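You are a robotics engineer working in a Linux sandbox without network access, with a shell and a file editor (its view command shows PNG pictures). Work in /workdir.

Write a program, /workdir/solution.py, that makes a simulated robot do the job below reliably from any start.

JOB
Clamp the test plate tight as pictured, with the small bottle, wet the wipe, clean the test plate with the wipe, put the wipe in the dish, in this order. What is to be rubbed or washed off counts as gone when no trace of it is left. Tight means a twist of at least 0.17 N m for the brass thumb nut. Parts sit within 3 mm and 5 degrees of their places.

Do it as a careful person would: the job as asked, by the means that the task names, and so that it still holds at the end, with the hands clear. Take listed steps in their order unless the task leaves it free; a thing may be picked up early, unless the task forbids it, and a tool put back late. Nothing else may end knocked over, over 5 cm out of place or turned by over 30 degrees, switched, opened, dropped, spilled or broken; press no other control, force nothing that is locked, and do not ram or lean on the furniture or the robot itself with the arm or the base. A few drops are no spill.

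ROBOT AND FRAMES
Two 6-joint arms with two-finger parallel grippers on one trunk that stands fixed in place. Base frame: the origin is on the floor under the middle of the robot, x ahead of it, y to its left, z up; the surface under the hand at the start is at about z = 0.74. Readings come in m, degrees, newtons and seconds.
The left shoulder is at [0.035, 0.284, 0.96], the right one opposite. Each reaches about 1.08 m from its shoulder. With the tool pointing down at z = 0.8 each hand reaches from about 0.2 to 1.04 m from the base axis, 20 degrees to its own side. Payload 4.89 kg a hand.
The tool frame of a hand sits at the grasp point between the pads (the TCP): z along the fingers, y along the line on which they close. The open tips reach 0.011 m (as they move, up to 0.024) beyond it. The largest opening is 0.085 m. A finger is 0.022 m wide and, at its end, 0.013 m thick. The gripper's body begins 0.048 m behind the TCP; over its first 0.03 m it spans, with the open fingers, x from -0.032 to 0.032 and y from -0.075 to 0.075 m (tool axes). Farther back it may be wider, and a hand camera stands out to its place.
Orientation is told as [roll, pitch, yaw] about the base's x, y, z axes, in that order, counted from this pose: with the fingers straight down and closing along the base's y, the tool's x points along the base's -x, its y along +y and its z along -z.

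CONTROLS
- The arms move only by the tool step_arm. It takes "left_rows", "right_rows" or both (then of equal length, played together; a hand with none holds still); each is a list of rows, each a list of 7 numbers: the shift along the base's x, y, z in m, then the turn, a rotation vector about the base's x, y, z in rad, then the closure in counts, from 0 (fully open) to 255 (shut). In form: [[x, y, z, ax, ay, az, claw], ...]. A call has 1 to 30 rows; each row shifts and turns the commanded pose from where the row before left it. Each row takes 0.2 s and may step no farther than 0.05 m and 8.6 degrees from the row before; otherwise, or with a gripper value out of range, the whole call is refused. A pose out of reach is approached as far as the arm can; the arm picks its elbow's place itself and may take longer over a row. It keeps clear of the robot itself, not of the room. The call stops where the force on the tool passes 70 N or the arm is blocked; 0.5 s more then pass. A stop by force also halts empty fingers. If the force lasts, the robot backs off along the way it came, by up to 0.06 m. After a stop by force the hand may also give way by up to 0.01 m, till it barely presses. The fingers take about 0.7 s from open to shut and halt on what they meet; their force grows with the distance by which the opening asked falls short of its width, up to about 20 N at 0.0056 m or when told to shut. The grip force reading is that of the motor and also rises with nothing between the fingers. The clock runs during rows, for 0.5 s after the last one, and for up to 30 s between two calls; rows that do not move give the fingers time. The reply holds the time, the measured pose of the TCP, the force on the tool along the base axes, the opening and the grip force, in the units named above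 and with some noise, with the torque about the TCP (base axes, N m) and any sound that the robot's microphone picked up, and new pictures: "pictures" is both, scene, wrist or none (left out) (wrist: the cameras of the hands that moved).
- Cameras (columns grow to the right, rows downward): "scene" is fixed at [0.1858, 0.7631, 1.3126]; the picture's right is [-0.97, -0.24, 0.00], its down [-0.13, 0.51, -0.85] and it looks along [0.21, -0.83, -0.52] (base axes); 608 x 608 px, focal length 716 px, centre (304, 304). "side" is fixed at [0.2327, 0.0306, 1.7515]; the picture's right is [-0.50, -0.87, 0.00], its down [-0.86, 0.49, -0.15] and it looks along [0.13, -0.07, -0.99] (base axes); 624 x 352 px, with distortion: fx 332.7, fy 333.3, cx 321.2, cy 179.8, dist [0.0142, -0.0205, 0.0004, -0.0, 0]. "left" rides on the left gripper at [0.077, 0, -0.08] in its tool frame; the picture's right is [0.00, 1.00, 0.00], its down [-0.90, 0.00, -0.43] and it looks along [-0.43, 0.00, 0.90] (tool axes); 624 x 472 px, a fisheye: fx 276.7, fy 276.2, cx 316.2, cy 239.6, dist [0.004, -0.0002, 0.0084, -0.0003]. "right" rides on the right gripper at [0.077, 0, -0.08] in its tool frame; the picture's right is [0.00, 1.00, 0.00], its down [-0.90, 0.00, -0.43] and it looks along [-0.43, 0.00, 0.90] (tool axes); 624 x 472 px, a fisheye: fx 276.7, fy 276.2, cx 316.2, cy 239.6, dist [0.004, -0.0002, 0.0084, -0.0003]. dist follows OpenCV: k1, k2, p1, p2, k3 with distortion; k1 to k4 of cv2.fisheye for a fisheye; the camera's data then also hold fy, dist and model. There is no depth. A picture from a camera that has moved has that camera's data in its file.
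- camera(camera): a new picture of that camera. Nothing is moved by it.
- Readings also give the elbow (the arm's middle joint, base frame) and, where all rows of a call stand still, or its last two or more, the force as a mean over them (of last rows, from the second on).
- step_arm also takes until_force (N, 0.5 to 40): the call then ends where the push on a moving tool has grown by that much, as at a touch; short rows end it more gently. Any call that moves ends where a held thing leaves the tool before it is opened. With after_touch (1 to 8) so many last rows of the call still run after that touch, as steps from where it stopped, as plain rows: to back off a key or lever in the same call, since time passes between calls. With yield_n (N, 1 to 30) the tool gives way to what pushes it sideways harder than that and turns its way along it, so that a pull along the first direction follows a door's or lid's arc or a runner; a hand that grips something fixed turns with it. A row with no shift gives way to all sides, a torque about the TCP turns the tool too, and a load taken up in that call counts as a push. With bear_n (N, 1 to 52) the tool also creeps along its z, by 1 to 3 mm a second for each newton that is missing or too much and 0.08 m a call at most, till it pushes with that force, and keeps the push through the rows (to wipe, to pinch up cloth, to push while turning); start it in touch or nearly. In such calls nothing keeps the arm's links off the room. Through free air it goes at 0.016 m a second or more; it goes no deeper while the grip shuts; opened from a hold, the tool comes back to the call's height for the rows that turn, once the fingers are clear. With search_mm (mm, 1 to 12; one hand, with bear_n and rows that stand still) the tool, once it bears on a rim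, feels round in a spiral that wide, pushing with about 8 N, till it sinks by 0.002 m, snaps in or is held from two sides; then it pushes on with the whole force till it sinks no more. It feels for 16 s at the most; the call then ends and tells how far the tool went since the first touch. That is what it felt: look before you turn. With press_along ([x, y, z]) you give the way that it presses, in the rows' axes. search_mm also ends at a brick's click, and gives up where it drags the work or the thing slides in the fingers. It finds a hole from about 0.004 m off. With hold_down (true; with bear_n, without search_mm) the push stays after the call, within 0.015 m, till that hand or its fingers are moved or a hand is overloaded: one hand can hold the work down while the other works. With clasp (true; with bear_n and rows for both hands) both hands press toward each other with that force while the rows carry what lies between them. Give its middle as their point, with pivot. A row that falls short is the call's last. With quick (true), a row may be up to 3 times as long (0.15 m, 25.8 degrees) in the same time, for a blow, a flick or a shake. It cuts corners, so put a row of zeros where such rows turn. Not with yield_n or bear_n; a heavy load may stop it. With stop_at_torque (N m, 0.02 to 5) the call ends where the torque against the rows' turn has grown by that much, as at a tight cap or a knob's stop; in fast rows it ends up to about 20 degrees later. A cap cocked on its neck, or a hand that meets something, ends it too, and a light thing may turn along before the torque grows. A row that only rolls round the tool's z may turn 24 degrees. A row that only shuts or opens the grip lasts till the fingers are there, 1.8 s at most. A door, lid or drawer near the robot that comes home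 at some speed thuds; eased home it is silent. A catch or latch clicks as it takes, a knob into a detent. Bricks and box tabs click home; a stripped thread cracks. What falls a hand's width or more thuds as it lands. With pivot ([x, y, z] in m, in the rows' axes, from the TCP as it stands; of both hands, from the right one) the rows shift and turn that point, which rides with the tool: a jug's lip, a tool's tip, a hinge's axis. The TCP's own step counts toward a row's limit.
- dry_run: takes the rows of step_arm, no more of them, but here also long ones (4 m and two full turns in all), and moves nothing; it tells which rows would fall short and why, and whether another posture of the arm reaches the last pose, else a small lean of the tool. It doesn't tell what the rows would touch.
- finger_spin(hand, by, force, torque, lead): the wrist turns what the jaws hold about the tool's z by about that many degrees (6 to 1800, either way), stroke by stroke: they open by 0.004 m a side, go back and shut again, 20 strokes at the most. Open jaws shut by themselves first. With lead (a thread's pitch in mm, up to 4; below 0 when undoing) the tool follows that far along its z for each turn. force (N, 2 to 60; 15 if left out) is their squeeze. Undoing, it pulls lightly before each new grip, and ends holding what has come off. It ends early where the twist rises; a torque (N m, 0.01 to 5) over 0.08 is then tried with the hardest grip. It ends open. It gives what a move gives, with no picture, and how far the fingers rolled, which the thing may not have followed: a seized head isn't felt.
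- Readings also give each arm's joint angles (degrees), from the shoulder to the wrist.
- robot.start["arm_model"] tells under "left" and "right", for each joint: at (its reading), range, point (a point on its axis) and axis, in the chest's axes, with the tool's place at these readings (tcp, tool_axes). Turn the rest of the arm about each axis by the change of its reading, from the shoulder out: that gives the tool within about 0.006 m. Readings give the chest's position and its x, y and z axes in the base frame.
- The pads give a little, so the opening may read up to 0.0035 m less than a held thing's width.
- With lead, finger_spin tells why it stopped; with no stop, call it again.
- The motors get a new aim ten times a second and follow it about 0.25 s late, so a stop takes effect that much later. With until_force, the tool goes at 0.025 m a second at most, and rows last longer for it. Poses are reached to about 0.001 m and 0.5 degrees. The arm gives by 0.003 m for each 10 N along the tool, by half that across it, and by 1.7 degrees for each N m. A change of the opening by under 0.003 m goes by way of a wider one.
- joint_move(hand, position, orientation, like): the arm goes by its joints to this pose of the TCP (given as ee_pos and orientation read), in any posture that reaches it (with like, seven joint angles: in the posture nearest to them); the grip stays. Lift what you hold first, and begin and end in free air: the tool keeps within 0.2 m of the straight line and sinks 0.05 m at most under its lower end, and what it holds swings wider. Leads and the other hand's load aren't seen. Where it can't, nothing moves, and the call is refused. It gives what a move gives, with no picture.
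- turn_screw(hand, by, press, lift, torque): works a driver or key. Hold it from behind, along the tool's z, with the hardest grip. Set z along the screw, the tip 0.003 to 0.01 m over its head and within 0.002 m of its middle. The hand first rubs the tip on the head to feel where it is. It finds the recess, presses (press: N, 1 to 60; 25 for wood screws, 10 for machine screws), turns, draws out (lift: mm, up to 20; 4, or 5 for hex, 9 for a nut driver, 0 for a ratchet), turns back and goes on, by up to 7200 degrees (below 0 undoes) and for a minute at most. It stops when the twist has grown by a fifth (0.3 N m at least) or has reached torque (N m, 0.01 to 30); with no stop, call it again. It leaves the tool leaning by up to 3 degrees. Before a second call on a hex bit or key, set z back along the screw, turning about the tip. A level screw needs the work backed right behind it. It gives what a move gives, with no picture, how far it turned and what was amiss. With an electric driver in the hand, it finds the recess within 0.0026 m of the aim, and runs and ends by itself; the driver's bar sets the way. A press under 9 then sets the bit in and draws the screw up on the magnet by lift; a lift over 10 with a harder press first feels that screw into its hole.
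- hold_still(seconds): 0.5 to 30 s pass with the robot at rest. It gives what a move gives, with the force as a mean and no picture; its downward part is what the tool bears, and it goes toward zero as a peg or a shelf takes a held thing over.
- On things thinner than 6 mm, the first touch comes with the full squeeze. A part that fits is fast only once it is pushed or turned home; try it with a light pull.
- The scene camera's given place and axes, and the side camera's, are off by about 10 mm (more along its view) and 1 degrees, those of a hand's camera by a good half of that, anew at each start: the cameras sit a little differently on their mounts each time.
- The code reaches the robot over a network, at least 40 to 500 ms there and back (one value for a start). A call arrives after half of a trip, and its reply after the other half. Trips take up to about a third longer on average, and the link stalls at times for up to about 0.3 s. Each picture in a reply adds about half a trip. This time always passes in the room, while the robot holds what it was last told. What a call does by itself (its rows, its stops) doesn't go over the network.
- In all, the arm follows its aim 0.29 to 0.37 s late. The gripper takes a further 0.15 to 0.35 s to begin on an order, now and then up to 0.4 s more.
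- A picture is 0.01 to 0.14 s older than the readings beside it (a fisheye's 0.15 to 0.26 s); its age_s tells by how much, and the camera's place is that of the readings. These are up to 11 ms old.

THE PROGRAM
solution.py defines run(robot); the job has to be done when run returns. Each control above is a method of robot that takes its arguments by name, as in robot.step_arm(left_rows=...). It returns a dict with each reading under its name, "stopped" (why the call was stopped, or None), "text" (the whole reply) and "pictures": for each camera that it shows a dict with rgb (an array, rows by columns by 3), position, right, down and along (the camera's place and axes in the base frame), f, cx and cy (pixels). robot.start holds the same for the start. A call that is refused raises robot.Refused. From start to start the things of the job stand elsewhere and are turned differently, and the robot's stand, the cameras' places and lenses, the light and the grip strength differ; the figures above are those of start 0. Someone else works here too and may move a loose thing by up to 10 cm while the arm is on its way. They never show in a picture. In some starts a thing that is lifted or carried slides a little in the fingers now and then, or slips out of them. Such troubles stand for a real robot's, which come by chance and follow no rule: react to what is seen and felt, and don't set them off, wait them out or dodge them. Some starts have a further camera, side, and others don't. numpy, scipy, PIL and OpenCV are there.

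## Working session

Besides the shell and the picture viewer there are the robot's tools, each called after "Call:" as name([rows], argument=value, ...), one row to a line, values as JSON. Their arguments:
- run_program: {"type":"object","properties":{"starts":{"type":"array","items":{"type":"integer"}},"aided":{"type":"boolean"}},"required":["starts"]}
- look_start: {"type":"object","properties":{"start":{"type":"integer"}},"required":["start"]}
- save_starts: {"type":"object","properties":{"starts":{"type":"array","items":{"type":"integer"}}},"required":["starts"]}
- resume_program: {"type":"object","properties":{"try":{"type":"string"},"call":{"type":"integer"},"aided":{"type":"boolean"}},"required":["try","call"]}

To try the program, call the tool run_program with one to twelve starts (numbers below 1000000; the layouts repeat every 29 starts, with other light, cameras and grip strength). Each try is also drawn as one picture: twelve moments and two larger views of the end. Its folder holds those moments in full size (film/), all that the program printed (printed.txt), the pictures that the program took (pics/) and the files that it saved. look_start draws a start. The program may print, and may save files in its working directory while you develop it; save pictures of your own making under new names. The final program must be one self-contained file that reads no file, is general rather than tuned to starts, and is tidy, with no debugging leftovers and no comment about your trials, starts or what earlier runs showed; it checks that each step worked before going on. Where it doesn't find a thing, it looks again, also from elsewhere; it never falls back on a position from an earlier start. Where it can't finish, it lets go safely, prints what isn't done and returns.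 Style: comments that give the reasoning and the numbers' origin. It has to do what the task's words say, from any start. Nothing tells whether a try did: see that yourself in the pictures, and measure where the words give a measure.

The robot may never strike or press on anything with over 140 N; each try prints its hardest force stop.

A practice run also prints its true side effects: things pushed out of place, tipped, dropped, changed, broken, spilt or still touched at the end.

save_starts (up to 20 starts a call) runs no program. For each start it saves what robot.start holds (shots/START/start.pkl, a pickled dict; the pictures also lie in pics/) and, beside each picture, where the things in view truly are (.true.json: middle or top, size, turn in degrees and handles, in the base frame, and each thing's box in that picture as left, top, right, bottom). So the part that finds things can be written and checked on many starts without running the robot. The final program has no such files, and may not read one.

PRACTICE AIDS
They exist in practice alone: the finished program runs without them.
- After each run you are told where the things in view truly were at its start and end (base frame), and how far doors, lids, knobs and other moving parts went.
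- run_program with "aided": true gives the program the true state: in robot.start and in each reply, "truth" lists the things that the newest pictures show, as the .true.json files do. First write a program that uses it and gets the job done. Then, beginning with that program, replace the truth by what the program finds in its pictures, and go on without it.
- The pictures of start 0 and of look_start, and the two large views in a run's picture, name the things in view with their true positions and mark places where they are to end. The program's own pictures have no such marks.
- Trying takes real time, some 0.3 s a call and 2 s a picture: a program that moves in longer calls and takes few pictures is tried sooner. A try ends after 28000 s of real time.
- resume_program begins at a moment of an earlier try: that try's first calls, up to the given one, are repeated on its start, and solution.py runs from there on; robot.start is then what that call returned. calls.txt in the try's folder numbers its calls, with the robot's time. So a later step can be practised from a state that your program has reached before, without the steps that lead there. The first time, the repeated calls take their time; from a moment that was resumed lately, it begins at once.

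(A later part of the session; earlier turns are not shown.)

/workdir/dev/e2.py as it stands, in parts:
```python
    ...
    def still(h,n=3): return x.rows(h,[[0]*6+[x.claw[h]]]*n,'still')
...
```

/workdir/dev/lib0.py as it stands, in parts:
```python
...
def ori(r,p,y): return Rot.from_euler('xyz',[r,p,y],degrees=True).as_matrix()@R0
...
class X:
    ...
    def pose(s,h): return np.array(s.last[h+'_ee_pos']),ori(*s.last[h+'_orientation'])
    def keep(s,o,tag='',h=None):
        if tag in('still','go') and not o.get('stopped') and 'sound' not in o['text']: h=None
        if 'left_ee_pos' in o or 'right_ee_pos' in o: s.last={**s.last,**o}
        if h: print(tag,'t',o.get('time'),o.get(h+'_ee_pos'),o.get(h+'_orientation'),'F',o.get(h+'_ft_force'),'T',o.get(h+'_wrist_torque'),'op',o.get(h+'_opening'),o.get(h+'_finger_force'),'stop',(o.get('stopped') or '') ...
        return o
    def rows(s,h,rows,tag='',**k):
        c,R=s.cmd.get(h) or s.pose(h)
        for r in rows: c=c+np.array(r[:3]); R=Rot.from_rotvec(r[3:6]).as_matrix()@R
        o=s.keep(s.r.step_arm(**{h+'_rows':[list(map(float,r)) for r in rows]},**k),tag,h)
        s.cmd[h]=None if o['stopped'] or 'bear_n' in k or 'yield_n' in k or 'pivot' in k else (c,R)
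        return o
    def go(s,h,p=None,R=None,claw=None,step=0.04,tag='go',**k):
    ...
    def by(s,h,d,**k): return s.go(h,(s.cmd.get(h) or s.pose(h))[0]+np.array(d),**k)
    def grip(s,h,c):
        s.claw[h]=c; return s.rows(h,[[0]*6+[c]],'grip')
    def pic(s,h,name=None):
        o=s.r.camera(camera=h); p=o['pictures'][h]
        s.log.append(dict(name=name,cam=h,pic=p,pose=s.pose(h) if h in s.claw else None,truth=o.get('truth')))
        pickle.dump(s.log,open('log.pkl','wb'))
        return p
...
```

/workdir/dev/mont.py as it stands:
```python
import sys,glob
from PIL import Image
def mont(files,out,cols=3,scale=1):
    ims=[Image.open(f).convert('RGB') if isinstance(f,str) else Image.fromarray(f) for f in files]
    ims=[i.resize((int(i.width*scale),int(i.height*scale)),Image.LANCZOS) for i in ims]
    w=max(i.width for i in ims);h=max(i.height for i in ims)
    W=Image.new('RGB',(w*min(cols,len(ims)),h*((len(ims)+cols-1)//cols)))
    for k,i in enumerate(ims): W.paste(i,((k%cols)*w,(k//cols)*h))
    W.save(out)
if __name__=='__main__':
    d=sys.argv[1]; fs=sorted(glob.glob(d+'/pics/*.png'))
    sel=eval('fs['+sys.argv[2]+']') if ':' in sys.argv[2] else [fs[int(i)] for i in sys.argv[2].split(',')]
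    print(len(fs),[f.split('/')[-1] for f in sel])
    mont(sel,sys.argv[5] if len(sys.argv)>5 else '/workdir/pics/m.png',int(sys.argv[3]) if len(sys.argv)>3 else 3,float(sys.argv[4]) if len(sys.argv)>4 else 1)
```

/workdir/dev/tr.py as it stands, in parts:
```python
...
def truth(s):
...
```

Call:
resume_program(try="010_start3", call=107, aided=true)

```text
start 3: the program ran to its end; ended at 313 s after 25 calls; force stops 0; side effects: pc tail is still touched; picture: runs/011_start3/film.png
truly, at the start (base frame, m): test plate middle [0.346, 0.209, 0.749], turned -89.0 degrees; head clamp bar middle [0.461, 0.255, 0.746], turned -92.0 degrees; tail clamp bar middle [0.523, 0.138, 0.747], turned -85.0 degrees; brass thumb nut middle [0.391, -0.246, 0.747], turned -42.0 degrees; brass thumb nut middle [0.582, 0.122, 0.747], turned -120.0 degrees; small bottle middle [0.524, -0.283, 0.813], turned -145.0 degrees; wipe middle [0.302, -0.26, 0.743]; waste top [0.559, -0.142, 0.744], turned -110.0 degrees; small bottle flip lid middle [0.542, -0.309, 0.902], turned to 130.0 degrees (shut 0.0, open 140.0); small bottle cap middle [0.524, -0.283, 0.88], turned -145.0 degrees; keeper cap middle [0.402, 0.59, 0.874], turned -90.0 degrees; scrap tray middle [0.402, 0.455, 0.757], turned -90.0 degrees; dish middle [0.559, -0.142, 0.751], turned -110.0 degrees; leaflet middle [0.751, 0.035, 0.873], turned -91.0 degrees; leaflet middle [0.691, 0.695, 0.873], turned -90.0 degrees; gum pipe middle [0.402, 0.695, 0.853], turned -90.0 degrees
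truly, at the end (base frame, m): test plate middle [0.353, -0.05, 0.765], turned -90.0 degrees; head clamp bar middle [0.406, -0.049, 0.763], turned -90.0 degrees; tail clamp bar middle [0.289, -0.05, 0.765], turned -90.0 degrees; brass thumb nut middle [0.391, -0.246, 0.747], turned -42.0 degrees; brass thumb nut middle [0.406, 0.01, 0.777], turned -142.0 degrees; small bottle middle [0.524, -0.283, 0.813], turned -145.0 degrees; wipe middle [0.302, -0.26, 0.743]; waste top [0.559, -0.142, 0.744], turned -110.0 degrees; small bottle flip lid middle [0.542, -0.309, 0.902], turned to 130.0 degrees (shut 0.0, open 140.0); small bottle cap middle [0.524, -0.283, 0.88], turned -145.0 degrees; dish middle [0.559, -0.142, 0.751], turned -110.0 degrees
truly, parts that move: small bottle flip lid turns from 0 (shut) to 140 (open) degrees: 130 at the start, 130 to 130 on the way, 130 at the end
spin t 284.1 [0.4062, 0.0096, 0.8021] [0.8, 0.3, -35.9] F [0.3, 0.2, 0.8] T [0.01, 0.02, 0.02] op 0.037 0.1 stop the twist at the wrist rose to the torque asked for ['fingers rolled: 541.0', 'strokes: 6']
truth brass thumb nut [0.406, 0.01, 0.777] -142.0 0
ingers rolled: 541.0
strokes: 6
stopped: the twist at the wrist rose to the torque asked for the twist at the wrist rose to the torque asked for
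grip t 287.1 [0.4053, 0.009, 0.8616] [0.8, 0.3, -35.9] F [-0.4, 0.8, -0.4] T [-0.01, 0.02, 0.01] op 0.0403 0.1 stop  []
truth tail clamp bar [0.523, 0.138, 0.747] -85.0 0
truth tail clamp bar [0.523, 0.138, 0.747] -85.0 0
grip t 300.3 [0.5216, 0.1389, 0.7668] [0.2, 0.2, 95.1] F [-0.5, 0.1, 1.2] T [0.16, -0.02, 0.0] op 0.018 43.0 stop  []
lift t 302.3 [0.5228, 0.1377, 0.8271] [0.2, 0.2, 95.1] F [-0.2, 0.5, -1.6] T [-0.02, -0.02, 0.01] op 0.018 42.7 stop  []
truth tail clamp bar [0.523, 0.137, 0.808] -85.0 0
over t 306.1 [0.2892, -0.0495, 0.8154] [0.0, -0.1, 90.1] F [-0.4, 0.0, -1.8] T [0.0, -0.03, -0.02] op 0.018 42.4 stop  []
truth tail clamp bar [0.289, -0.05, 0.796] -90.0 0
truth tail clamp bar [0.289, -0.05, 0.778] -90.0 0
in t 313.0 [0.289, -0.0495, 0.7841] [0.2, 0.1, 90.1] F [1.2, 0.2, -2.2] T [-0.06, 0.04, -0.04] op 0.018 43.2 stop stopped in row 16 (left hand): the force on the tool changed by as much as was asked; the commanded pose now lies on the row's line, as far along as the tool got ['heard: snap']
truth tail clamp bar [0.289, -0.05, 0.765] -90.0 0
```

```bash
cd /workdir; tail -3 runs/011_start3/calls.txt
cat > dev/e8.py <<'E'
def run(robot):
    x=X(robot); h='left'; x.claw[h]=255
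    x.by(h,[0,0,-0.01],step=.001,until_force=20,tag='press');x.truth('tail clamp bar')
    x.grip(h,160); x.by(h,[0,0,.08]); x.grip(h,0); x.go(h,[0.32,-0.04,0.88],ori(0,0,-90)); x.still(h); x.pic(h)
    h='right'
    x.go(h,[0.524,-0.40,1.0],ori(0,0,90),tag='a')
    R=ori(0,-60,90); z=R[:,2]
    g=np.array([0.524,-0.283,0.825])-z*0.005
    x.go(h,g-z*0.08,R,tag='pre');x.still(h);x.truth('small bottle',h); print(x.last['right_joint angles'])
    x.go(h,g,R,tag='at',step=.01);x.still(h);x.truth('small bottle',h); x.pic('scene')
    for c in (95,104,108,112,116): x.grip(h,c)
    x.by(h,[0,0,0.10],step=.01,tag='lift');x.still(h,5); print(x.last['right_mean force']);x.truth('small bottle',h); x.pic('scene')
E
cat dev/lib0.py dev/e8.py > solution.py
```

```text
130 309.2 s camera
131 313.0 s step_arm
132 313.1 s camera
```

Call:
resume_program(try="011_start3", call=131, aided=true)

```text
start 3: the program ran to its end; ended at 345 s after 25 calls; force stops 0; side effects: none; picture: runs/012_start3/film.png
truly, at the start (base frame, m): test plate middle [0.346, 0.209, 0.749], turned -89.0 degrees; head clamp bar middle [0.461, 0.255, 0.746], turned -92.0 degrees; tail clamp bar middle [0.523, 0.138, 0.747], turned -85.0 degrees; brass thumb nut middle [0.391, -0.246, 0.747], turned -42.0 degrees; brass thumb nut middle [0.582, 0.122, 0.747], turned -120.0 degrees; small bottle middle [0.524, -0.283, 0.813], turned -145.0 degrees; wipe middle [0.302, -0.26, 0.743]; waste top [0.559, -0.142, 0.744], turned -110.0 degrees; small bottle flip lid middle [0.542, -0.309, 0.902], turned to 130.0 degrees (shut 0.0, open 140.0); small bottle cap middle [0.524, -0.283, 0.88], turned -145.0 degrees; keeper cap middle [0.402, 0.59, 0.874], turned -90.0 degrees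; scrap tray middle [0.402, 0.455, 0.757], turned -90.0 degrees; dish middle [0.559, -0.142, 0.751], turned -110.0 degrees; leaflet middle [0.751, 0.035, 0.873], turned -91.0 degrees; leaflet middle [0.691, 0.695, 0.873], turned -90.0 degrees; gum pipe middle [0.402, 0.695, 0.853], turned -90.0 degrees
truly, at the end (base frame, m): test plate middle [0.353, -0.05, 0.765], turned -90.0 degrees; head clamp bar middle [0.406, -0.049, 0.763], turned -90.0 degrees; tail clamp bar middle [0.289, -0.05, 0.764], turned -90.0 degrees; brass thumb nut middle [0.391, -0.246, 0.747], turned -42.0 degrees; brass thumb nut middle [0.406, 0.01, 0.777], turned -142.0 degrees; small bottle middle [0.524, -0.283, 0.913], turned -145.0 degrees; wipe middle [0.302, -0.26, 0.743]; waste top [0.559, -0.142, 0.744], turned -110.0 degrees; small bottle cap middle [0.524, -0.283, 0.98], turned -145.0 degrees; small bottle flip lid middle [0.542, -0.308, 1.002], turned to 130.0 degrees (shut 0.0, open 140.0); dish middle [0.559, -0.142, 0.751], turned -110.0 degrees; leaflet middle [0.751, 0.035, 0.873], turned -91.0 degrees
truly, parts that move: small bottle flip lid turns from 0 (shut) to 140 (open) degrees: 130 at the start, 130 to 130 on the way, 130 at the end
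press t 314.7 [0.2891, -0.0493, 0.7853] [0.0, -0.1, 90.2] F [0.1, -0.6, -0.1] T [0.06, -0.03, -0.1] op 0.0181 43.1 stop stopped in row 11 (left hand): the force on the tool changed by as much as was asked; the commanded pose now lies on the row's line, as far along as the tool got []
truth tail clamp bar [0.289, -0.05, 0.764] -90.0 0
grip t 316.2 [0.2891, -0.0493, 0.7853] [0.0, -0.1, 90.3] F [0.4, -0.6, 0.6] T [0.01, -0.04, 0.0] op 0.0321 0.0 stop  []
grip t 318.9 [0.2885, -0.0492, 0.8639] [0.0, -0.1, 90.2] F [-0.5, -0.1, 0.4] T [0.01, -0.01, 0.04] op 0.0851 0.1 stop  []
a t 325.2 [0.5245, -0.4002, 0.9996] [0.2, 0.1, 90.1] F [0.2, 0.5, -0.1] T [0.04, 0.0, 0.0] op 0.0854 0.0 stop  []
pre t 327.5 [0.5249, -0.3569, 0.8672] [-0.4, -60.0, 90.2] F [-0.4, 0.2, -0.2] T [0.0, 0.0, 0.01] op 0.0854 0.0 stop  []
truth small bottle [0.524, -0.283, 0.813] -145.0 0
[-33.5, 20.0, 0.0, 120.4, 97.0, 43.6, -142.8]
at t 331.0 [0.5241, -0.2879, 0.8272] [-0.2, -60.0, 90.1] F [0.1, 0.6, -0.3] T [0.0, -0.01, 0.03] op 0.0854 0.0 stop  []
truth small bottle [0.524, -0.283, 0.813] -145.0 0
grip t 333.7 [0.5241, -0.2879, 0.8273] [-0.2, -60.0, 90.1] F [0.0, 0.0, -0.3] T [-0.01, 0.01, -0.03] op 0.0532 0.1 stop  []
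grip t 335.3 [0.5241, -0.2879, 0.8273] [-0.2, -60.0, 90.1] F [0.2, 0.2, 0.1] T [0.02, -0.04, 0.02] op 0.0496 0.2 stop  []
grip t 337.0 [0.5241, -0.2879, 0.8273] [-0.2, -60.0, 90.1] F [-0.5, -0.6, 0.4] T [0.0, -0.01, -0.02] op 0.0497 0.0 stop  []
grip t 338.6 [0.5241, -0.2879, 0.8273] [-0.2, -60.0, 90.1] F [0.0, -0.3, -0.2] T [-0.01, 0.01, -0.01] op 0.0489 5.0 stop  []
grip t 339.8 [0.5242, -0.2879, 0.8273] [-0.2, -60.0, 90.0] F [1.5, -0.5, 0.5] T [-0.01, 0.01, -0.01] op 0.0489 12.0 stop  []
lift t 342.5 [0.5242, -0.2877, 0.9269] [-0.2, -60.0, 90.1] F [-0.5, -0.6, -1.0] T [0.02, 0.0, -0.01] op 0.0489 12.1 stop  []
[-0.25, 0.08, -1.47]
truth small bottle [0.524, -0.283, 0.913] -145.0 0
```

```bash
cd /workdir; tail -4 runs/012_start3/calls.txt; python3 dev/mont.py runs/012_start3 1: 3 .8
cat > dev/e9.py <<'E'
def run(robot):
    x=X(robot); h='right'; x.claw[h]=116
    p,R=x.pose(h); noz=(np.array([0.524,-0.283,0.993])-p)@R; ax=R[2,:]
    def to(n,R,tag='go'):
        p0,Rc=x.cmd.get(h) or x.pose(h); n0=p0+Rc@noz; w=Rot.from_matrix(R@Rc.T).as_rotvec()
        k=int(max(1,np.ceil(np.linalg.norm(w)/.13),np.ceil(np.linalg.norm(n-n0)/.03))); rows=[]
        for i in range(1,k+1):
            Ri=Rot.from_rotvec(w*i/k).as_matrix()@Rc; pi=n0+(n-n0)*i/k-Ri@noz; rows.append([*(pi-p0),*(w/k),x.claw[h]]); p0=pi
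        x.rows(h,rows,tag); print('tilt',np.degrees(np.arccos((R@ax)[2])).round(),x.last['right_joint angles'])
    W=np.array([.302,-.26,0])
    roll=lambda a:R@Rot.from_rotvec([0,0,np.radians(a)]).as_matrix()
    def look():
        x.keep(robot.hold_still(seconds=1.5),'hold',h); print(x.last['right_mean force']); x.pic('left'); print([t for t in x.log[-1]['truth'] if t['name']=='wipe' or t['name'] not in('test plate','head clamp bar','tail clamp bar','brass thumb nut','small bottle','small bottle cap','small bottle flip lid','dish','leaflet','waste')])
    to(W+[0,0,.98],R)
    to(W+[0,0,.86],roll(90)); look()
    to(W+[0,0,.80],roll(135)); look()
    to(W+[0,0,.78],roll(180)); look()
    for c in(120,126,140):
        x.grip(h,c); look()
    x.grip(h,116); look(); x.pic(h); x.pic('scene')
E
cat dev/lib0.py dev/e9.py > solution.py
```

```text
153 342.5 s step_arm
154 344.3 s step_arm
155 344.4 s camera
156 344.5 s camera
7 ['170_left.png', '174_right.png', '177_right.png', '178_scene.png', '186_right.png', '187_scene.png']
```

View /workdir/pics/m.png

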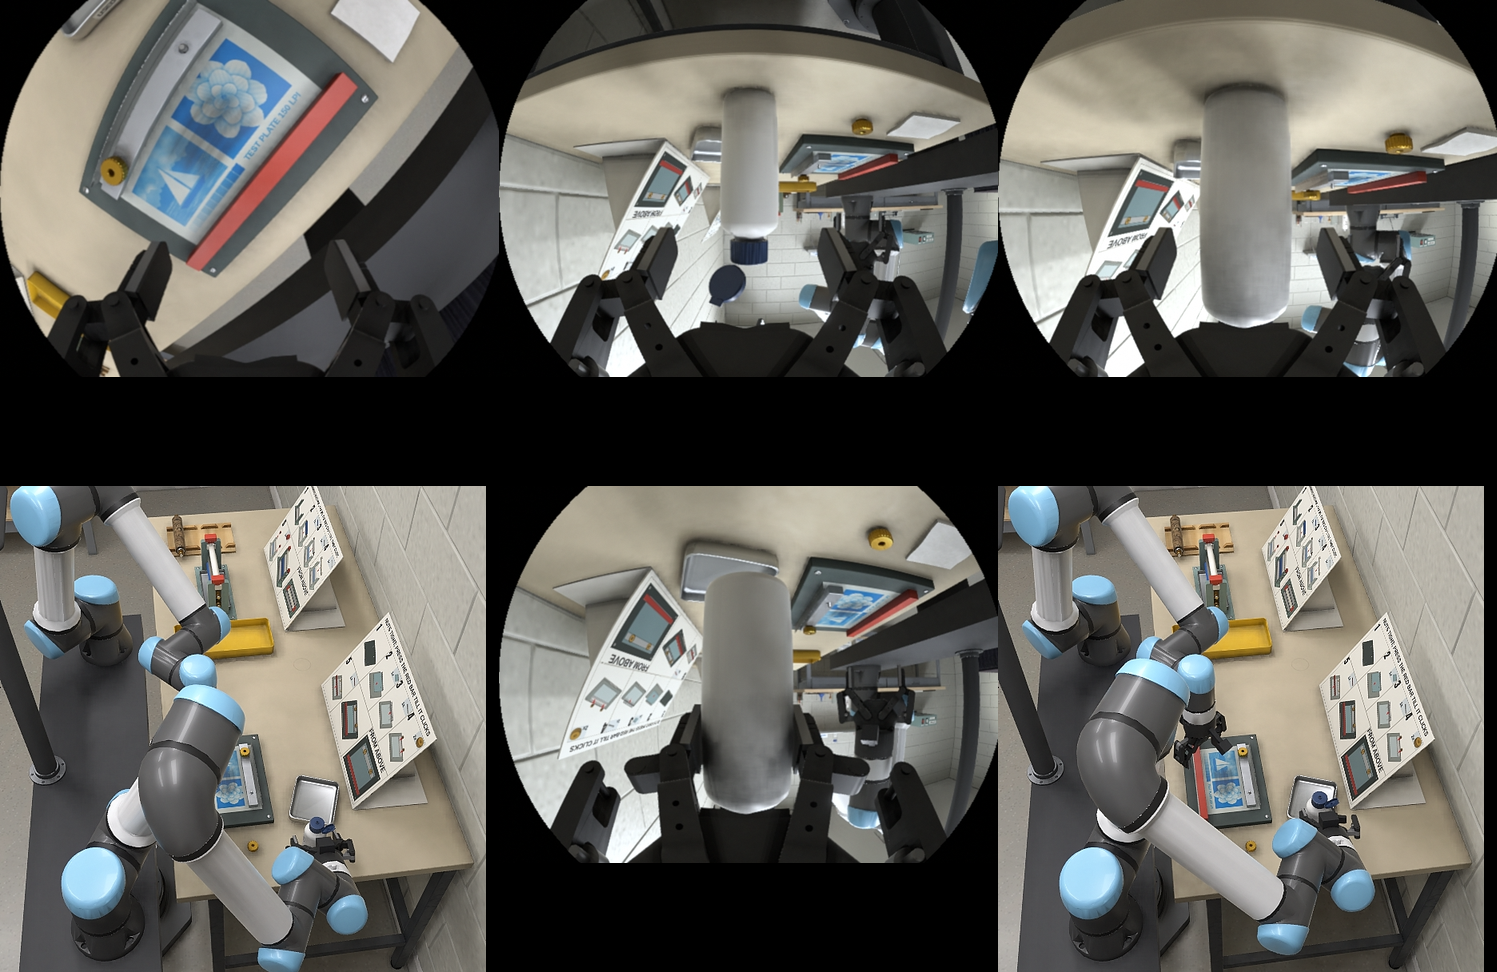

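```bash
cd /workdir; sed -i "s/^    W=np.array(\[.302,-.26,0\])/    W=np.array([.302,-.26,0]); x.go('left',R=ori(0,0,60)); x.go('left',R=ori(0,0,-30)); x.go('left',[0.33,-0.09,0.84],ori(0,-10,-90))/" dev/e9.py; cat dev/lib0.py dev/e9.py > solution.py
```

```text
(no output)
```

Call:
resume_program(try="012_start3", call=154, aided=true)

```text
start 3: the program ran to its end; ended at 383 s after 27 calls; force stops 0; side effects: none; picture: runs/013_start3/film.png
truly, at the start (base frame, m): test plate middle [0.346, 0.209, 0.749], turned -89.0 degrees; head clamp bar middle [0.461, 0.255, 0.746], turned -92.0 degrees; tail clamp bar middle [0.523, 0.138, 0.747], turned -85.0 degrees; brass thumb nut middle [0.391, -0.246, 0.747], turned -42.0 degrees; brass thumb nut middle [0.582, 0.122, 0.747], turned -120.0 degrees; small bottle middle [0.524, -0.283, 0.813], turned -145.0 degrees; wipe middle [0.302, -0.26, 0.743]; waste top [0.559, -0.142, 0.744], turned -110.0 degrees; small bottle flip lid middle [0.542, -0.309, 0.902], turned to 130.0 degrees (shut 0.0, open 140.0); small bottle cap middle [0.524, -0.283, 0.88], turned -145.0 degrees; keeper cap middle [0.402, 0.59, 0.874], turned -90.0 degrees; scrap tray middle [0.402, 0.455, 0.757], turned -90.0 degrees; dish middle [0.559, -0.142, 0.751], turned -110.0 degrees; leaflet middle [0.751, 0.035, 0.873], turned -91.0 degrees; leaflet middle [0.691, 0.695, 0.873], turned -90.0 degrees; gum pipe middle [0.402, 0.695, 0.853], turned -90.0 degrees
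truly, at the end (base frame, m): test plate middle [0.353, -0.05, 0.765], turned -90.0 degrees; head clamp bar middle [0.406, -0.049, 0.763], turned -90.0 degrees; tail clamp bar middle [0.289, -0.05, 0.764], turned -90.0 degrees; brass thumb nut middle [0.391, -0.246, 0.747], turned -42.0 degrees; brass thumb nut middle [0.406, 0.01, 0.777], turned -142.0 degrees; small bottle middle [0.341, -0.223, 0.87], turned -179.0 degrees; wipe middle [0.302, -0.26, 0.743]; waste top [0.559, -0.142, 0.744], turned -110.0 degrees; small bottle cap middle [0.398, -0.257, 0.877], turned -179.0 degrees; small bottle flip lid middle [0.401, -0.295, 0.877], turned to 130.1 degrees (shut 0.0, open 140.0); dish middle [0.559, -0.142, 0.751], turned -110.0 degrees; leaflet middle [0.751, 0.035, 0.873], turned -91.0 degrees
truly, parts that move: small bottle flip lid turns from 0 (shut) to 140 (open) degrees: 130 at the start, 130 to 130.1 on the way, 130.1 at the end
0, 154.1, 91.3, 48.3, -93.7]
hold t 362.4 [0.3087, -0.2428, 0.8784] [54.8, -29.6, 19.5] F [-0.1, 0.9, -0.9] T [0.01, -0.03, -0.01] op 0.0488 12.2 stop  []
[-0.06, -0.04, -1.41]
[{'name': 'wipe', 'centre': [0.302, -0.26, 0.743], 'corners': [[0.259, -0.228, 0.743], [0.27, -0.303, 0.743], [0.345, -0.292, 0.743], [0.334, -0.217, 0.743]], 'top_z': 0.744}]
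tilt 120.0 [-31.8, -5.2, 0.0, 150.0, 102.0, 42.9, -40.8]
hold t 366.8 [0.3504, -0.2338, 0.874] [59.6, 9.3, -5.0] F [-0.3, 0.0, -1.4] T [-0.03, 0.01, 0.0] op 0.0488 12.0 stop  []
[0.13, -0.07, -1.52]
[{'name': 'wipe', 'centre': [0.302, -0.26, 0.743], 'corners': [[0.259, -0.228, 0.743], [0.27, -0.303, 0.743], [0.345, -0.292, 0.743], [0.334, -0.217, 0.743]], 'top_z': 0.744}]
grip t 368.6 [0.3504, -0.2337, 0.8737] [59.5, 9.3, -5.0] F [0.0, 0.8, -1.4] T [0.0, -0.01, -0.03] op 0.0488 16.8 stop  []
hold t 370.6 [0.3504, -0.2337, 0.8737] [59.5, 9.3, -5.0] F [0.0, -0.3, -1.3] T [-0.01, -0.05, 0.0] op 0.0488 16.3 stop  []
[-0.04, 0.01, -1.58]
[{'name': 'wipe', 'centre': [0.302, -0.26, 0.743], 'corners': [[0.259, -0.228, 0.743], [0.27, -0.303, 0.743], [0.345, -0.292, 0.743], [0.334, -0.217, 0.743]], 'top_z': 0.744}]
grip t 372.4 [0.3504, -0.2336, 0.8734] [59.5, 9.2, -5.0] F [0.9, 0.7, -1.8] T [-0.07, 0.03, 0.01] op 0.0488 25.4 stop  []
hold t 374.5 [0.3504, -0.2336, 0.8734] [59.5, 9.2, -5.0] F [0.4, -0.8, -2.3] T [-0.04, 0.0, -0.01] op 0.0488 24.8 stop  []
[-0.11, 0.02, -1.55]
[{'name': 'wipe', 'centre': [0.302, -0.26, 0.743], 'corners': [[0.259, -0.228, 0.743], [0.27, -0.303, 0.743], [0.345, -0.292, 0.743], [0.334, -0.217, 0.743]], 'top_z': 0.744}]
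grip t 376.2 [0.3504, -0.2335, 0.8739] [59.5, 9.2, -5.0] F [-0.4, -0.3, -1.2] T [-0.01, -0.03, 0.01] op 0.0488 41.6 stop  []
hold t 378.3 [0.3504, -0.2335, 0.8739] [59.5, 9.2, -5.0] F [0.1, -0.1, -1.3] T [-0.04, -0.01, -0.02] op 0.0488 41.7 stop  []
[-0.05, 0.0, -1.57]
[{'name': 'wipe', 'centre': [0.302, -0.26, 0.743], 'corners': [[0.259, -0.228, 0.743], [0.27, -0.303, 0.743], [0.345, -0.292, 0.743], [0.334, -0.217, 0.743]], 'top_z': 0.744}]
grip t 380.1 [0.3504, -0.2335, 0.8735] [59.9, 9.1, -4.9] F [-0.1, -0.7, -1.4] T [0.0, -0.03, 0.0] op 0.0488 10.9 stop  []
hold t 382.1 [0.3504, -0.2335, 0.8735] [59.9, 9.1, -4.9] F [0.3, 0.7, -0.8] T [-0.02, -0.05, 0.0] op 0.0488 10.8 stop  []
[-0.09, -0.09, -1.34]
[{'name': 'wipe', 'centre': [0.302, -0.26, 0.743], 'corners': [[0.259, -0.228, 0.743], [0.27, -0.303, 0.743], [0.345, -0.292, 0.743], [0.334, -0.217, 0.743]], 'top_z': 0.744}]
```

```bash
cd /workdir; head -12 runs/013_start3/printed.txt | cut -c1-420 | grep -v "'wipe'"; python3 dev/mont.py runs/013_start3 -9: 3 .8
```

```text
solution.py:64: RuntimeWarning: invalid value encountered in arccos
  x.rows(h,rows,tag); print('tilt',np.degrees(np.arccos((R@ax)[2])).round(),x.last['right_joint angles'])
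tilt nan [-45.0, -22.3, 0.0, 150.3, 77.0, 52.1, -153.5]
tilt 76.0 [-46.8, -22.7, 0.0, 152.5, 78.2, 54.0, -144.5]
hold t 358.1 [0.2924, -0.2639, 0.9012] [17.6, -58.3, 70.0] F [0.3, -0.2, -2.5] T [0.02, -0.04, -0.05] op 0.0488 11.8 stop  []
[0.09, 0.04, -1.6]
tilt 107.0 [-39.4, -14.9, 0.0, 154.1, 91.3, 48.3, -93.7]
hold t 362.4 [0.3087, -0.2428, 0.8784] [54.8, -29.6, 19.5] F [-0.1, 0.9, -0.9] T [0.01, -0.03, -0.01] op 0.0488 12.2 stop  []
[-0.06, -0.04, -1.41]
tilt 120.0 [-31.8, -5.2, 0.0, 150.0, 102.0, 42.9, -40.8]
9 ['195_left.png', '199_left.png', '202_left.png', '205_left.png', '208_left.png', '211_left.png', '215_left.png', '216_right.png', '217_scene.png']
```

View /workdir/pics/m.png

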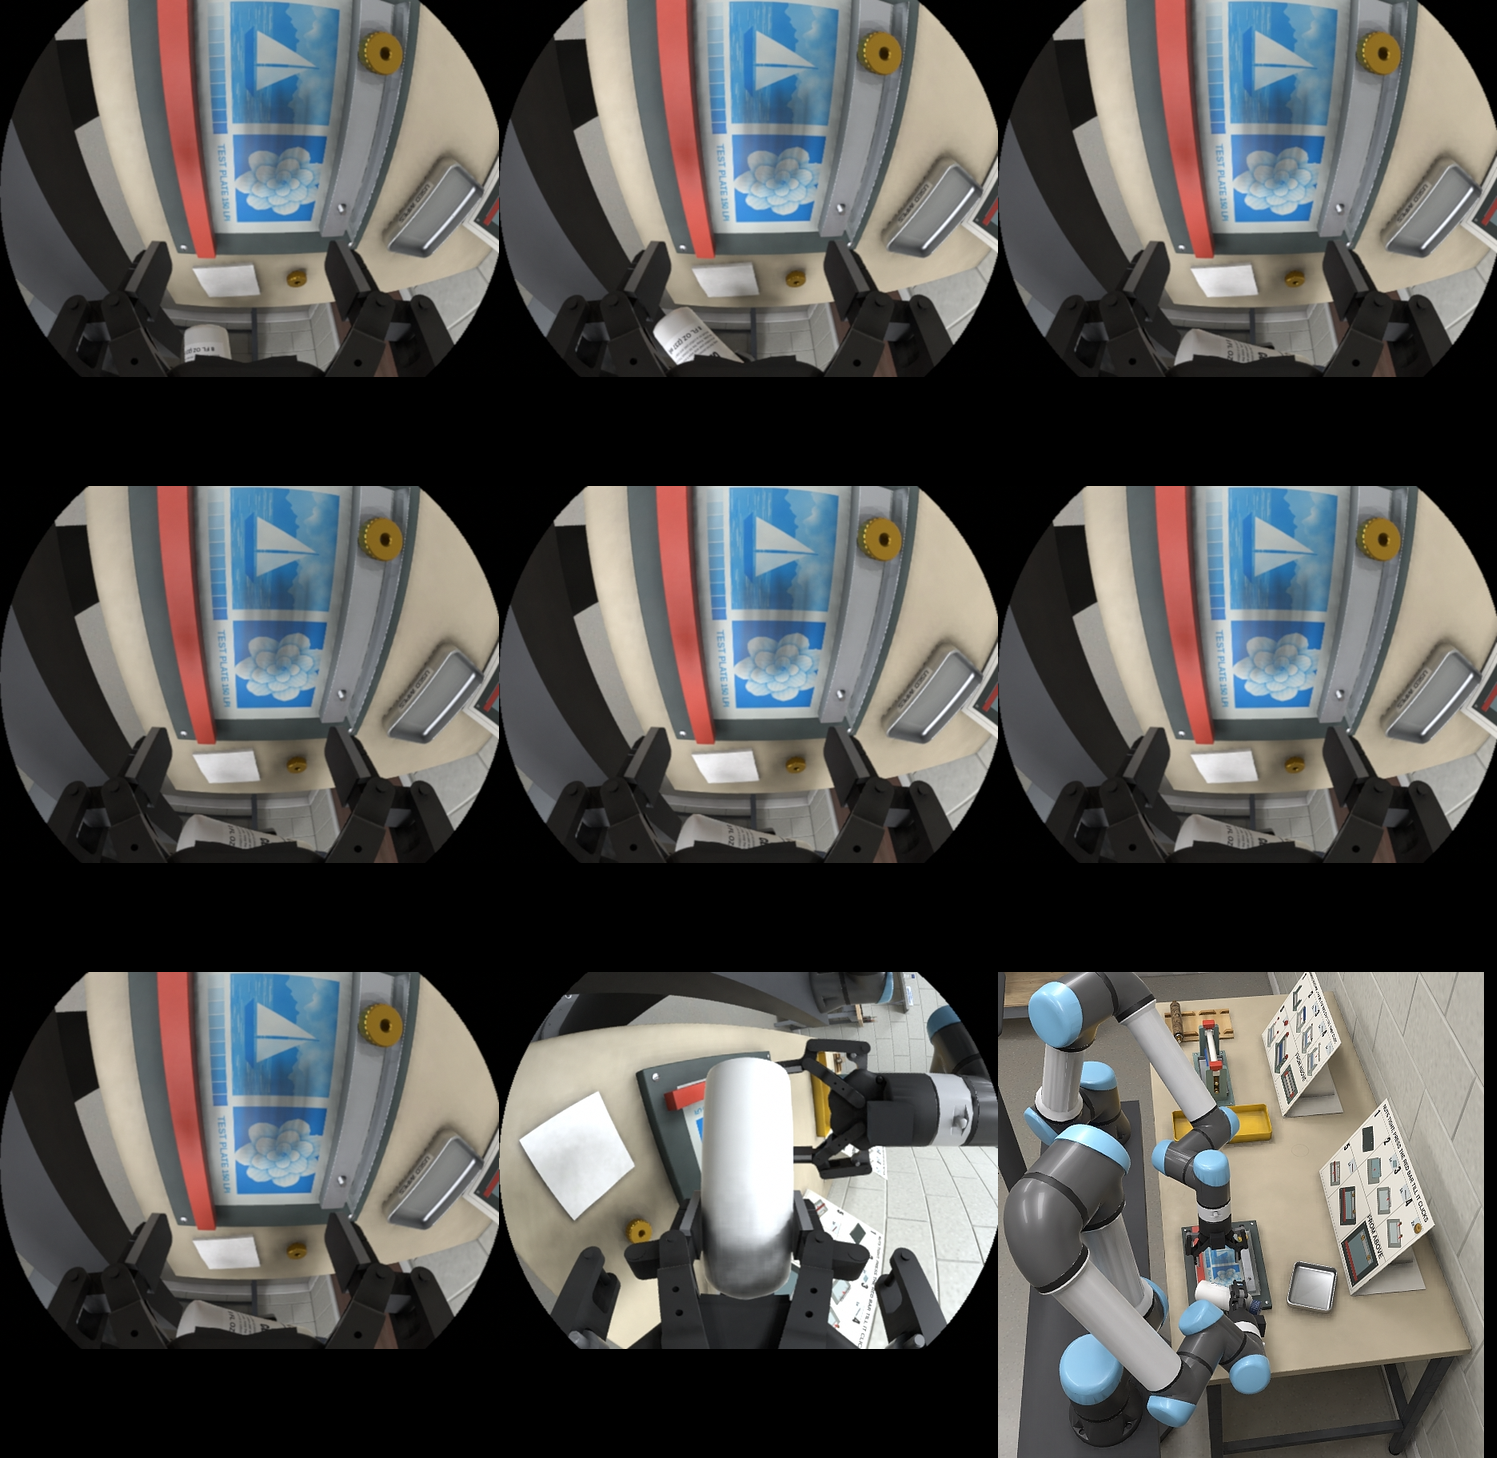

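```bash
cd /workdir; ls; ls dev runs; cat dev/lib0.py; cat dev/e9.py; cat dev/cam.py; cat dev/tr.py
```

```text
dev
pics
runs
shots
solution.py
start0
truth.txt
dev:
cal1.py
cam.py
e1.py
e2.py
e3.py
e4.py
e5.py
e6.py
e7.py
e8.py
e9.py
lib0.py
m2.py
m3.py
mont.py
tr.py

runs:
003_start0
004_start3
005_start3
006_start3
007_start3
008_start3
009_start3
010_start3
011_start3
012_start3
013_start3
import numpy as np, cv2, pickle, time
from scipy.spatial.transform import Rotation as Rot
R0=np.diag([-1.,1.,-1.])
def ori(r,p,y): return Rot.from_euler('xyz',[r,p,y],degrees=True).as_matrix()@R0
def rpy(R): return Rot.from_matrix(R@R0).as_euler('xyz',degrees=True)
class X:
    def __init__(s,robot):
        s.r=robot; s.last=robot.start; s.claw={'left':0,'right':0}; s.log=[]; s.cmd={}
        if 'left_ee_pos' not in s.last: s.last=robot.hold_still(seconds=0.5)
    def pose(s,h): return np.array(s.last[h+'_ee_pos']),ori(*s.last[h+'_orientation'])
    def keep(s,o,tag='',h=None):
        if tag in('still','go') and not o.get('stopped') and 'sound' not in o['text']: h=None
        if 'left_ee_pos' in o or 'right_ee_pos' in o: s.last={**s.last,**o}
        if h: print(tag,'t',o.get('time'),o.get(h+'_ee_pos'),o.get(h+'_orientation'),'F',o.get(h+'_ft_force'),'T',o.get(h+'_wrist_torque'),'op',o.get(h+'_opening'),o.get(h+'_finger_force'),'stop',(o.get('stopped') or '')[:200],[l for l in o['text'].split('\n') if not l.startswith(('left_','right_','time','chest','truth','left joints','right joints','stopped'))])
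        return o
    def rows(s,h,rows,tag='',**k):
        c,R=s.cmd.get(h) or s.pose(h)
        for r in rows: c=c+np.array(r[:3]); R=Rot.from_rotvec(r[3:6]).as_matrix()@R
        o=s.keep(s.r.step_arm(**{h+'_rows':[list(map(float,r)) for r in rows]},**k),tag,h)
        s.cmd[h]=None if o['stopped'] or 'bear_n' in k or 'yield_n' in k or 'pivot' in k else (c,R)
        return o
    def go(s,h,p=None,R=None,claw=None,step=0.04,tag='go',**k):
        p0,Rc=s.cmd.get(h) or s.pose(h)
        if claw is not None: s.claw[h]=claw
        d=np.zeros(3) if p is None else np.array(p)-p0
        w=np.zeros(3) if R is None else Rot.from_matrix(R@Rc.T).as_rotvec()
        n=int(max(1,np.ceil(np.linalg.norm(d)/step),np.ceil(np.linalg.norm(w)/0.14)))
        rows=[[*(d/n),*(w/n),s.claw[h]]]*n
        while rows:
            o=s.rows(h,rows[:30],tag,**k); rows=rows[30:]
            if o['stopped']: break
        return o
    def by(s,h,d,**k): return s.go(h,(s.cmd.get(h) or s.pose(h))[0]+np.array(d),**k)
    def grip(s,h,c):
        s.claw[h]=c; return s.rows(h,[[0]*6+[c]],'grip')
    def pic(s,h,name=None):
        o=s.r.camera(camera=h); p=o['pictures'][h]
        s.log.append(dict(name=name,cam=h,pic=p,pose=s.pose(h) if h in s.claw else None,truth=o.get('truth')))
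        pickle.dump(s.log,open('log.pkl','wb'))
        return p
def _still(s,h,n=1): return s.rows(h,[[0]*6+[s.claw[h]]]*n,'still')
X.still=_still
def _fine(s,h,p,R,tol=0.0002,tries=6):
    s.go(h,p,R); s.still(h)
    for i in range(tries):
        p0,Rc=s.pose(h); d=np.array(p)-p0; w=Rot.from_matrix(R@Rc.T).as_rotvec()
        if np.linalg.norm(d[:2])<tol and abs(d[2])<0.0006 and np.linalg.norm(w)<0.003: break
        s.rows(h,[[*d,*w,s.claw[h]],[0]*6+[s.claw[h]],[0]*6+[s.claw[h]]],'fine')
X.fine=_fine
def _truth(s,name,h='left',near=None):
    s.pic(h); t=[t for t in s.log[-1]['truth'] if t['name']==name]
    if near is not None: t.sort(key=lambda t:np.hypot(*(np.array(t['centre'][:2])-near)))
    print('truth',name,t[0]['centre'],t[0].get('yaw'),t[0].get('tilt')); return t[0]
X.truth=_truth
def uv(yaw): a=np.radians(yaw); return np.array([np.cos(a),np.sin(a),0]),np.array([-np.sin(a),np.cos(a),0])
def run(robot):
    x=X(robot); h='right'; x.claw[h]=116
    p,R=x.pose(h); noz=(np.array([0.524,-0.283,0.993])-p)@R; ax=R[2,:]
    def to(n,R,tag='go'):
        p0,Rc=x.cmd.get(h) or x.pose(h); n0=p0+Rc@noz; w=Rot.from_matrix(R@Rc.T).as_rotvec()
        k=int(max(1,np.ceil(np.linalg.norm(w)/.13),np.ceil(np.linalg.norm(n-n0)/.03))); rows=[]
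        for i in range(1,k+1):
            Ri=Rot.from_rotvec(w*i/k).as_matrix()@Rc; pi=n0+(n-n0)*i/k-Ri@noz; rows.append([*(pi-p0),*(w/k),x.claw[h]]); p0=pi
        x.rows(h,rows,tag); print('tilt',np.degrees(np.arccos((R@ax)[2])).round(),x.last['right_joint angles'])
    W=np.array([.302,-.26,0]); x.go('left',R=ori(0,0,60)); x.go('left',R=ori(0,0,-30)); x.go('left',[0.33,-0.09,0.84],ori(0,-10,-90))
    roll=lambda a:R@Rot.from_rotvec([0,0,np.radians(a)]).as_matrix()
    def look():
        x.keep(robot.hold_still(seconds=1.5),'hold',h); print(x.last['right_mean force']); x.pic('left'); print([t for t in x.log[-1]['truth'] if t['name']=='wipe' or t['name'] not in('test plate','head clamp bar','tail clamp bar','brass thumb nut','small bottle','small bottle cap','small bottle flip lid','dish','leaflet','waste')])
    to(W+[0,0,.98],R)
    to(W+[0,0,.86],roll(90)); look()
    to(W+[0,0,.80],roll(135)); look()
    to(W+[0,0,.78],roll(180)); look()
    for c in(120,126,140):
        x.grip(h,c); look()
    x.grip(h,116); look(); x.pic(h); x.pic('scene')
import numpy as np, cv2, json, pickle
from PIL import Image
class Cam:
    def __init__(s,p):
        s.rgb=p.get('rgb'); s.C=np.array(p['position'],float)
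        R=np.array([p['right'],p['down'],p['along']],float).T
        u,_,vt=np.linalg.svd(R); s.R=u@vt
        s.f=np.array([p['f'],p.get('fy',p['f'])]); s.c=np.array([p['cx'],p['cy']])
        s.model=p.get('model'); s.k=p.get('dist')
    def px(s,P):
        q=(np.asarray(P,float)-s.C)@s.R
        r=np.hypot(q[...,0],q[...,1])+1e-12
        if s.model=='fisheye':
            t=np.arctan2(r,q[...,2]);k=s.k;t2=t*t
            d=t*(1+t2*(k[0]+t2*(k[1]+t2*(k[2]+t2*k[3]))))
            return q[...,:2]*(d/r)[...,None]*s.f+s.c
        x=q[...,:2]/q[...,2:]
        if s.model=='radial':
            r2=(x**2).sum(-1,keepdims=True);x=x*(1+s.k[0]*r2+s.k[1]*r2*r2)
        return x*s.f+s.c
    def ortho(s,c,yaw,w,h,z,res=0.0005):
        a=np.radians(yaw);ex=np.array([np.cos(a),np.sin(a),0]);ey=np.array([-np.sin(a),np.cos(a),0])
        u=(np.arange(int(w/res))+.5)*res-w/2;v=h/2-(np.arange(int(h/res))+.5)*res
        P=np.array([c[0],c[1],z])+u[None,:,None]*ex+v[:,None,None]*ey
        m=s.px(P).astype(np.float32)
        return cv2.remap(s.rgb,m[...,0],m[...,1],cv2.INTER_CUBIC)
def load(f):
    p=json.load(open(f[:-4]+'.json'));p['rgb']=np.array(Image.open(f).convert('RGB'));return p
import json,glob,pickle
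def truth(s):
    th={}
    for f in glob.glob(f'/workdir/shots/{s}/pics/*.true.json'):
        for t in json.load(open(f))['things']:
            c=t.get('centre',t.get('top'))
            th[(t['name'],tuple(c))]=t
    out={}
    for (n,c),t in sorted(th.items()): out.setdefault(n,[]).append(t)
    return out
def start(s): return pickle.load(open(f'/workdir/shots/{s}/start.pkl','rb'))
```

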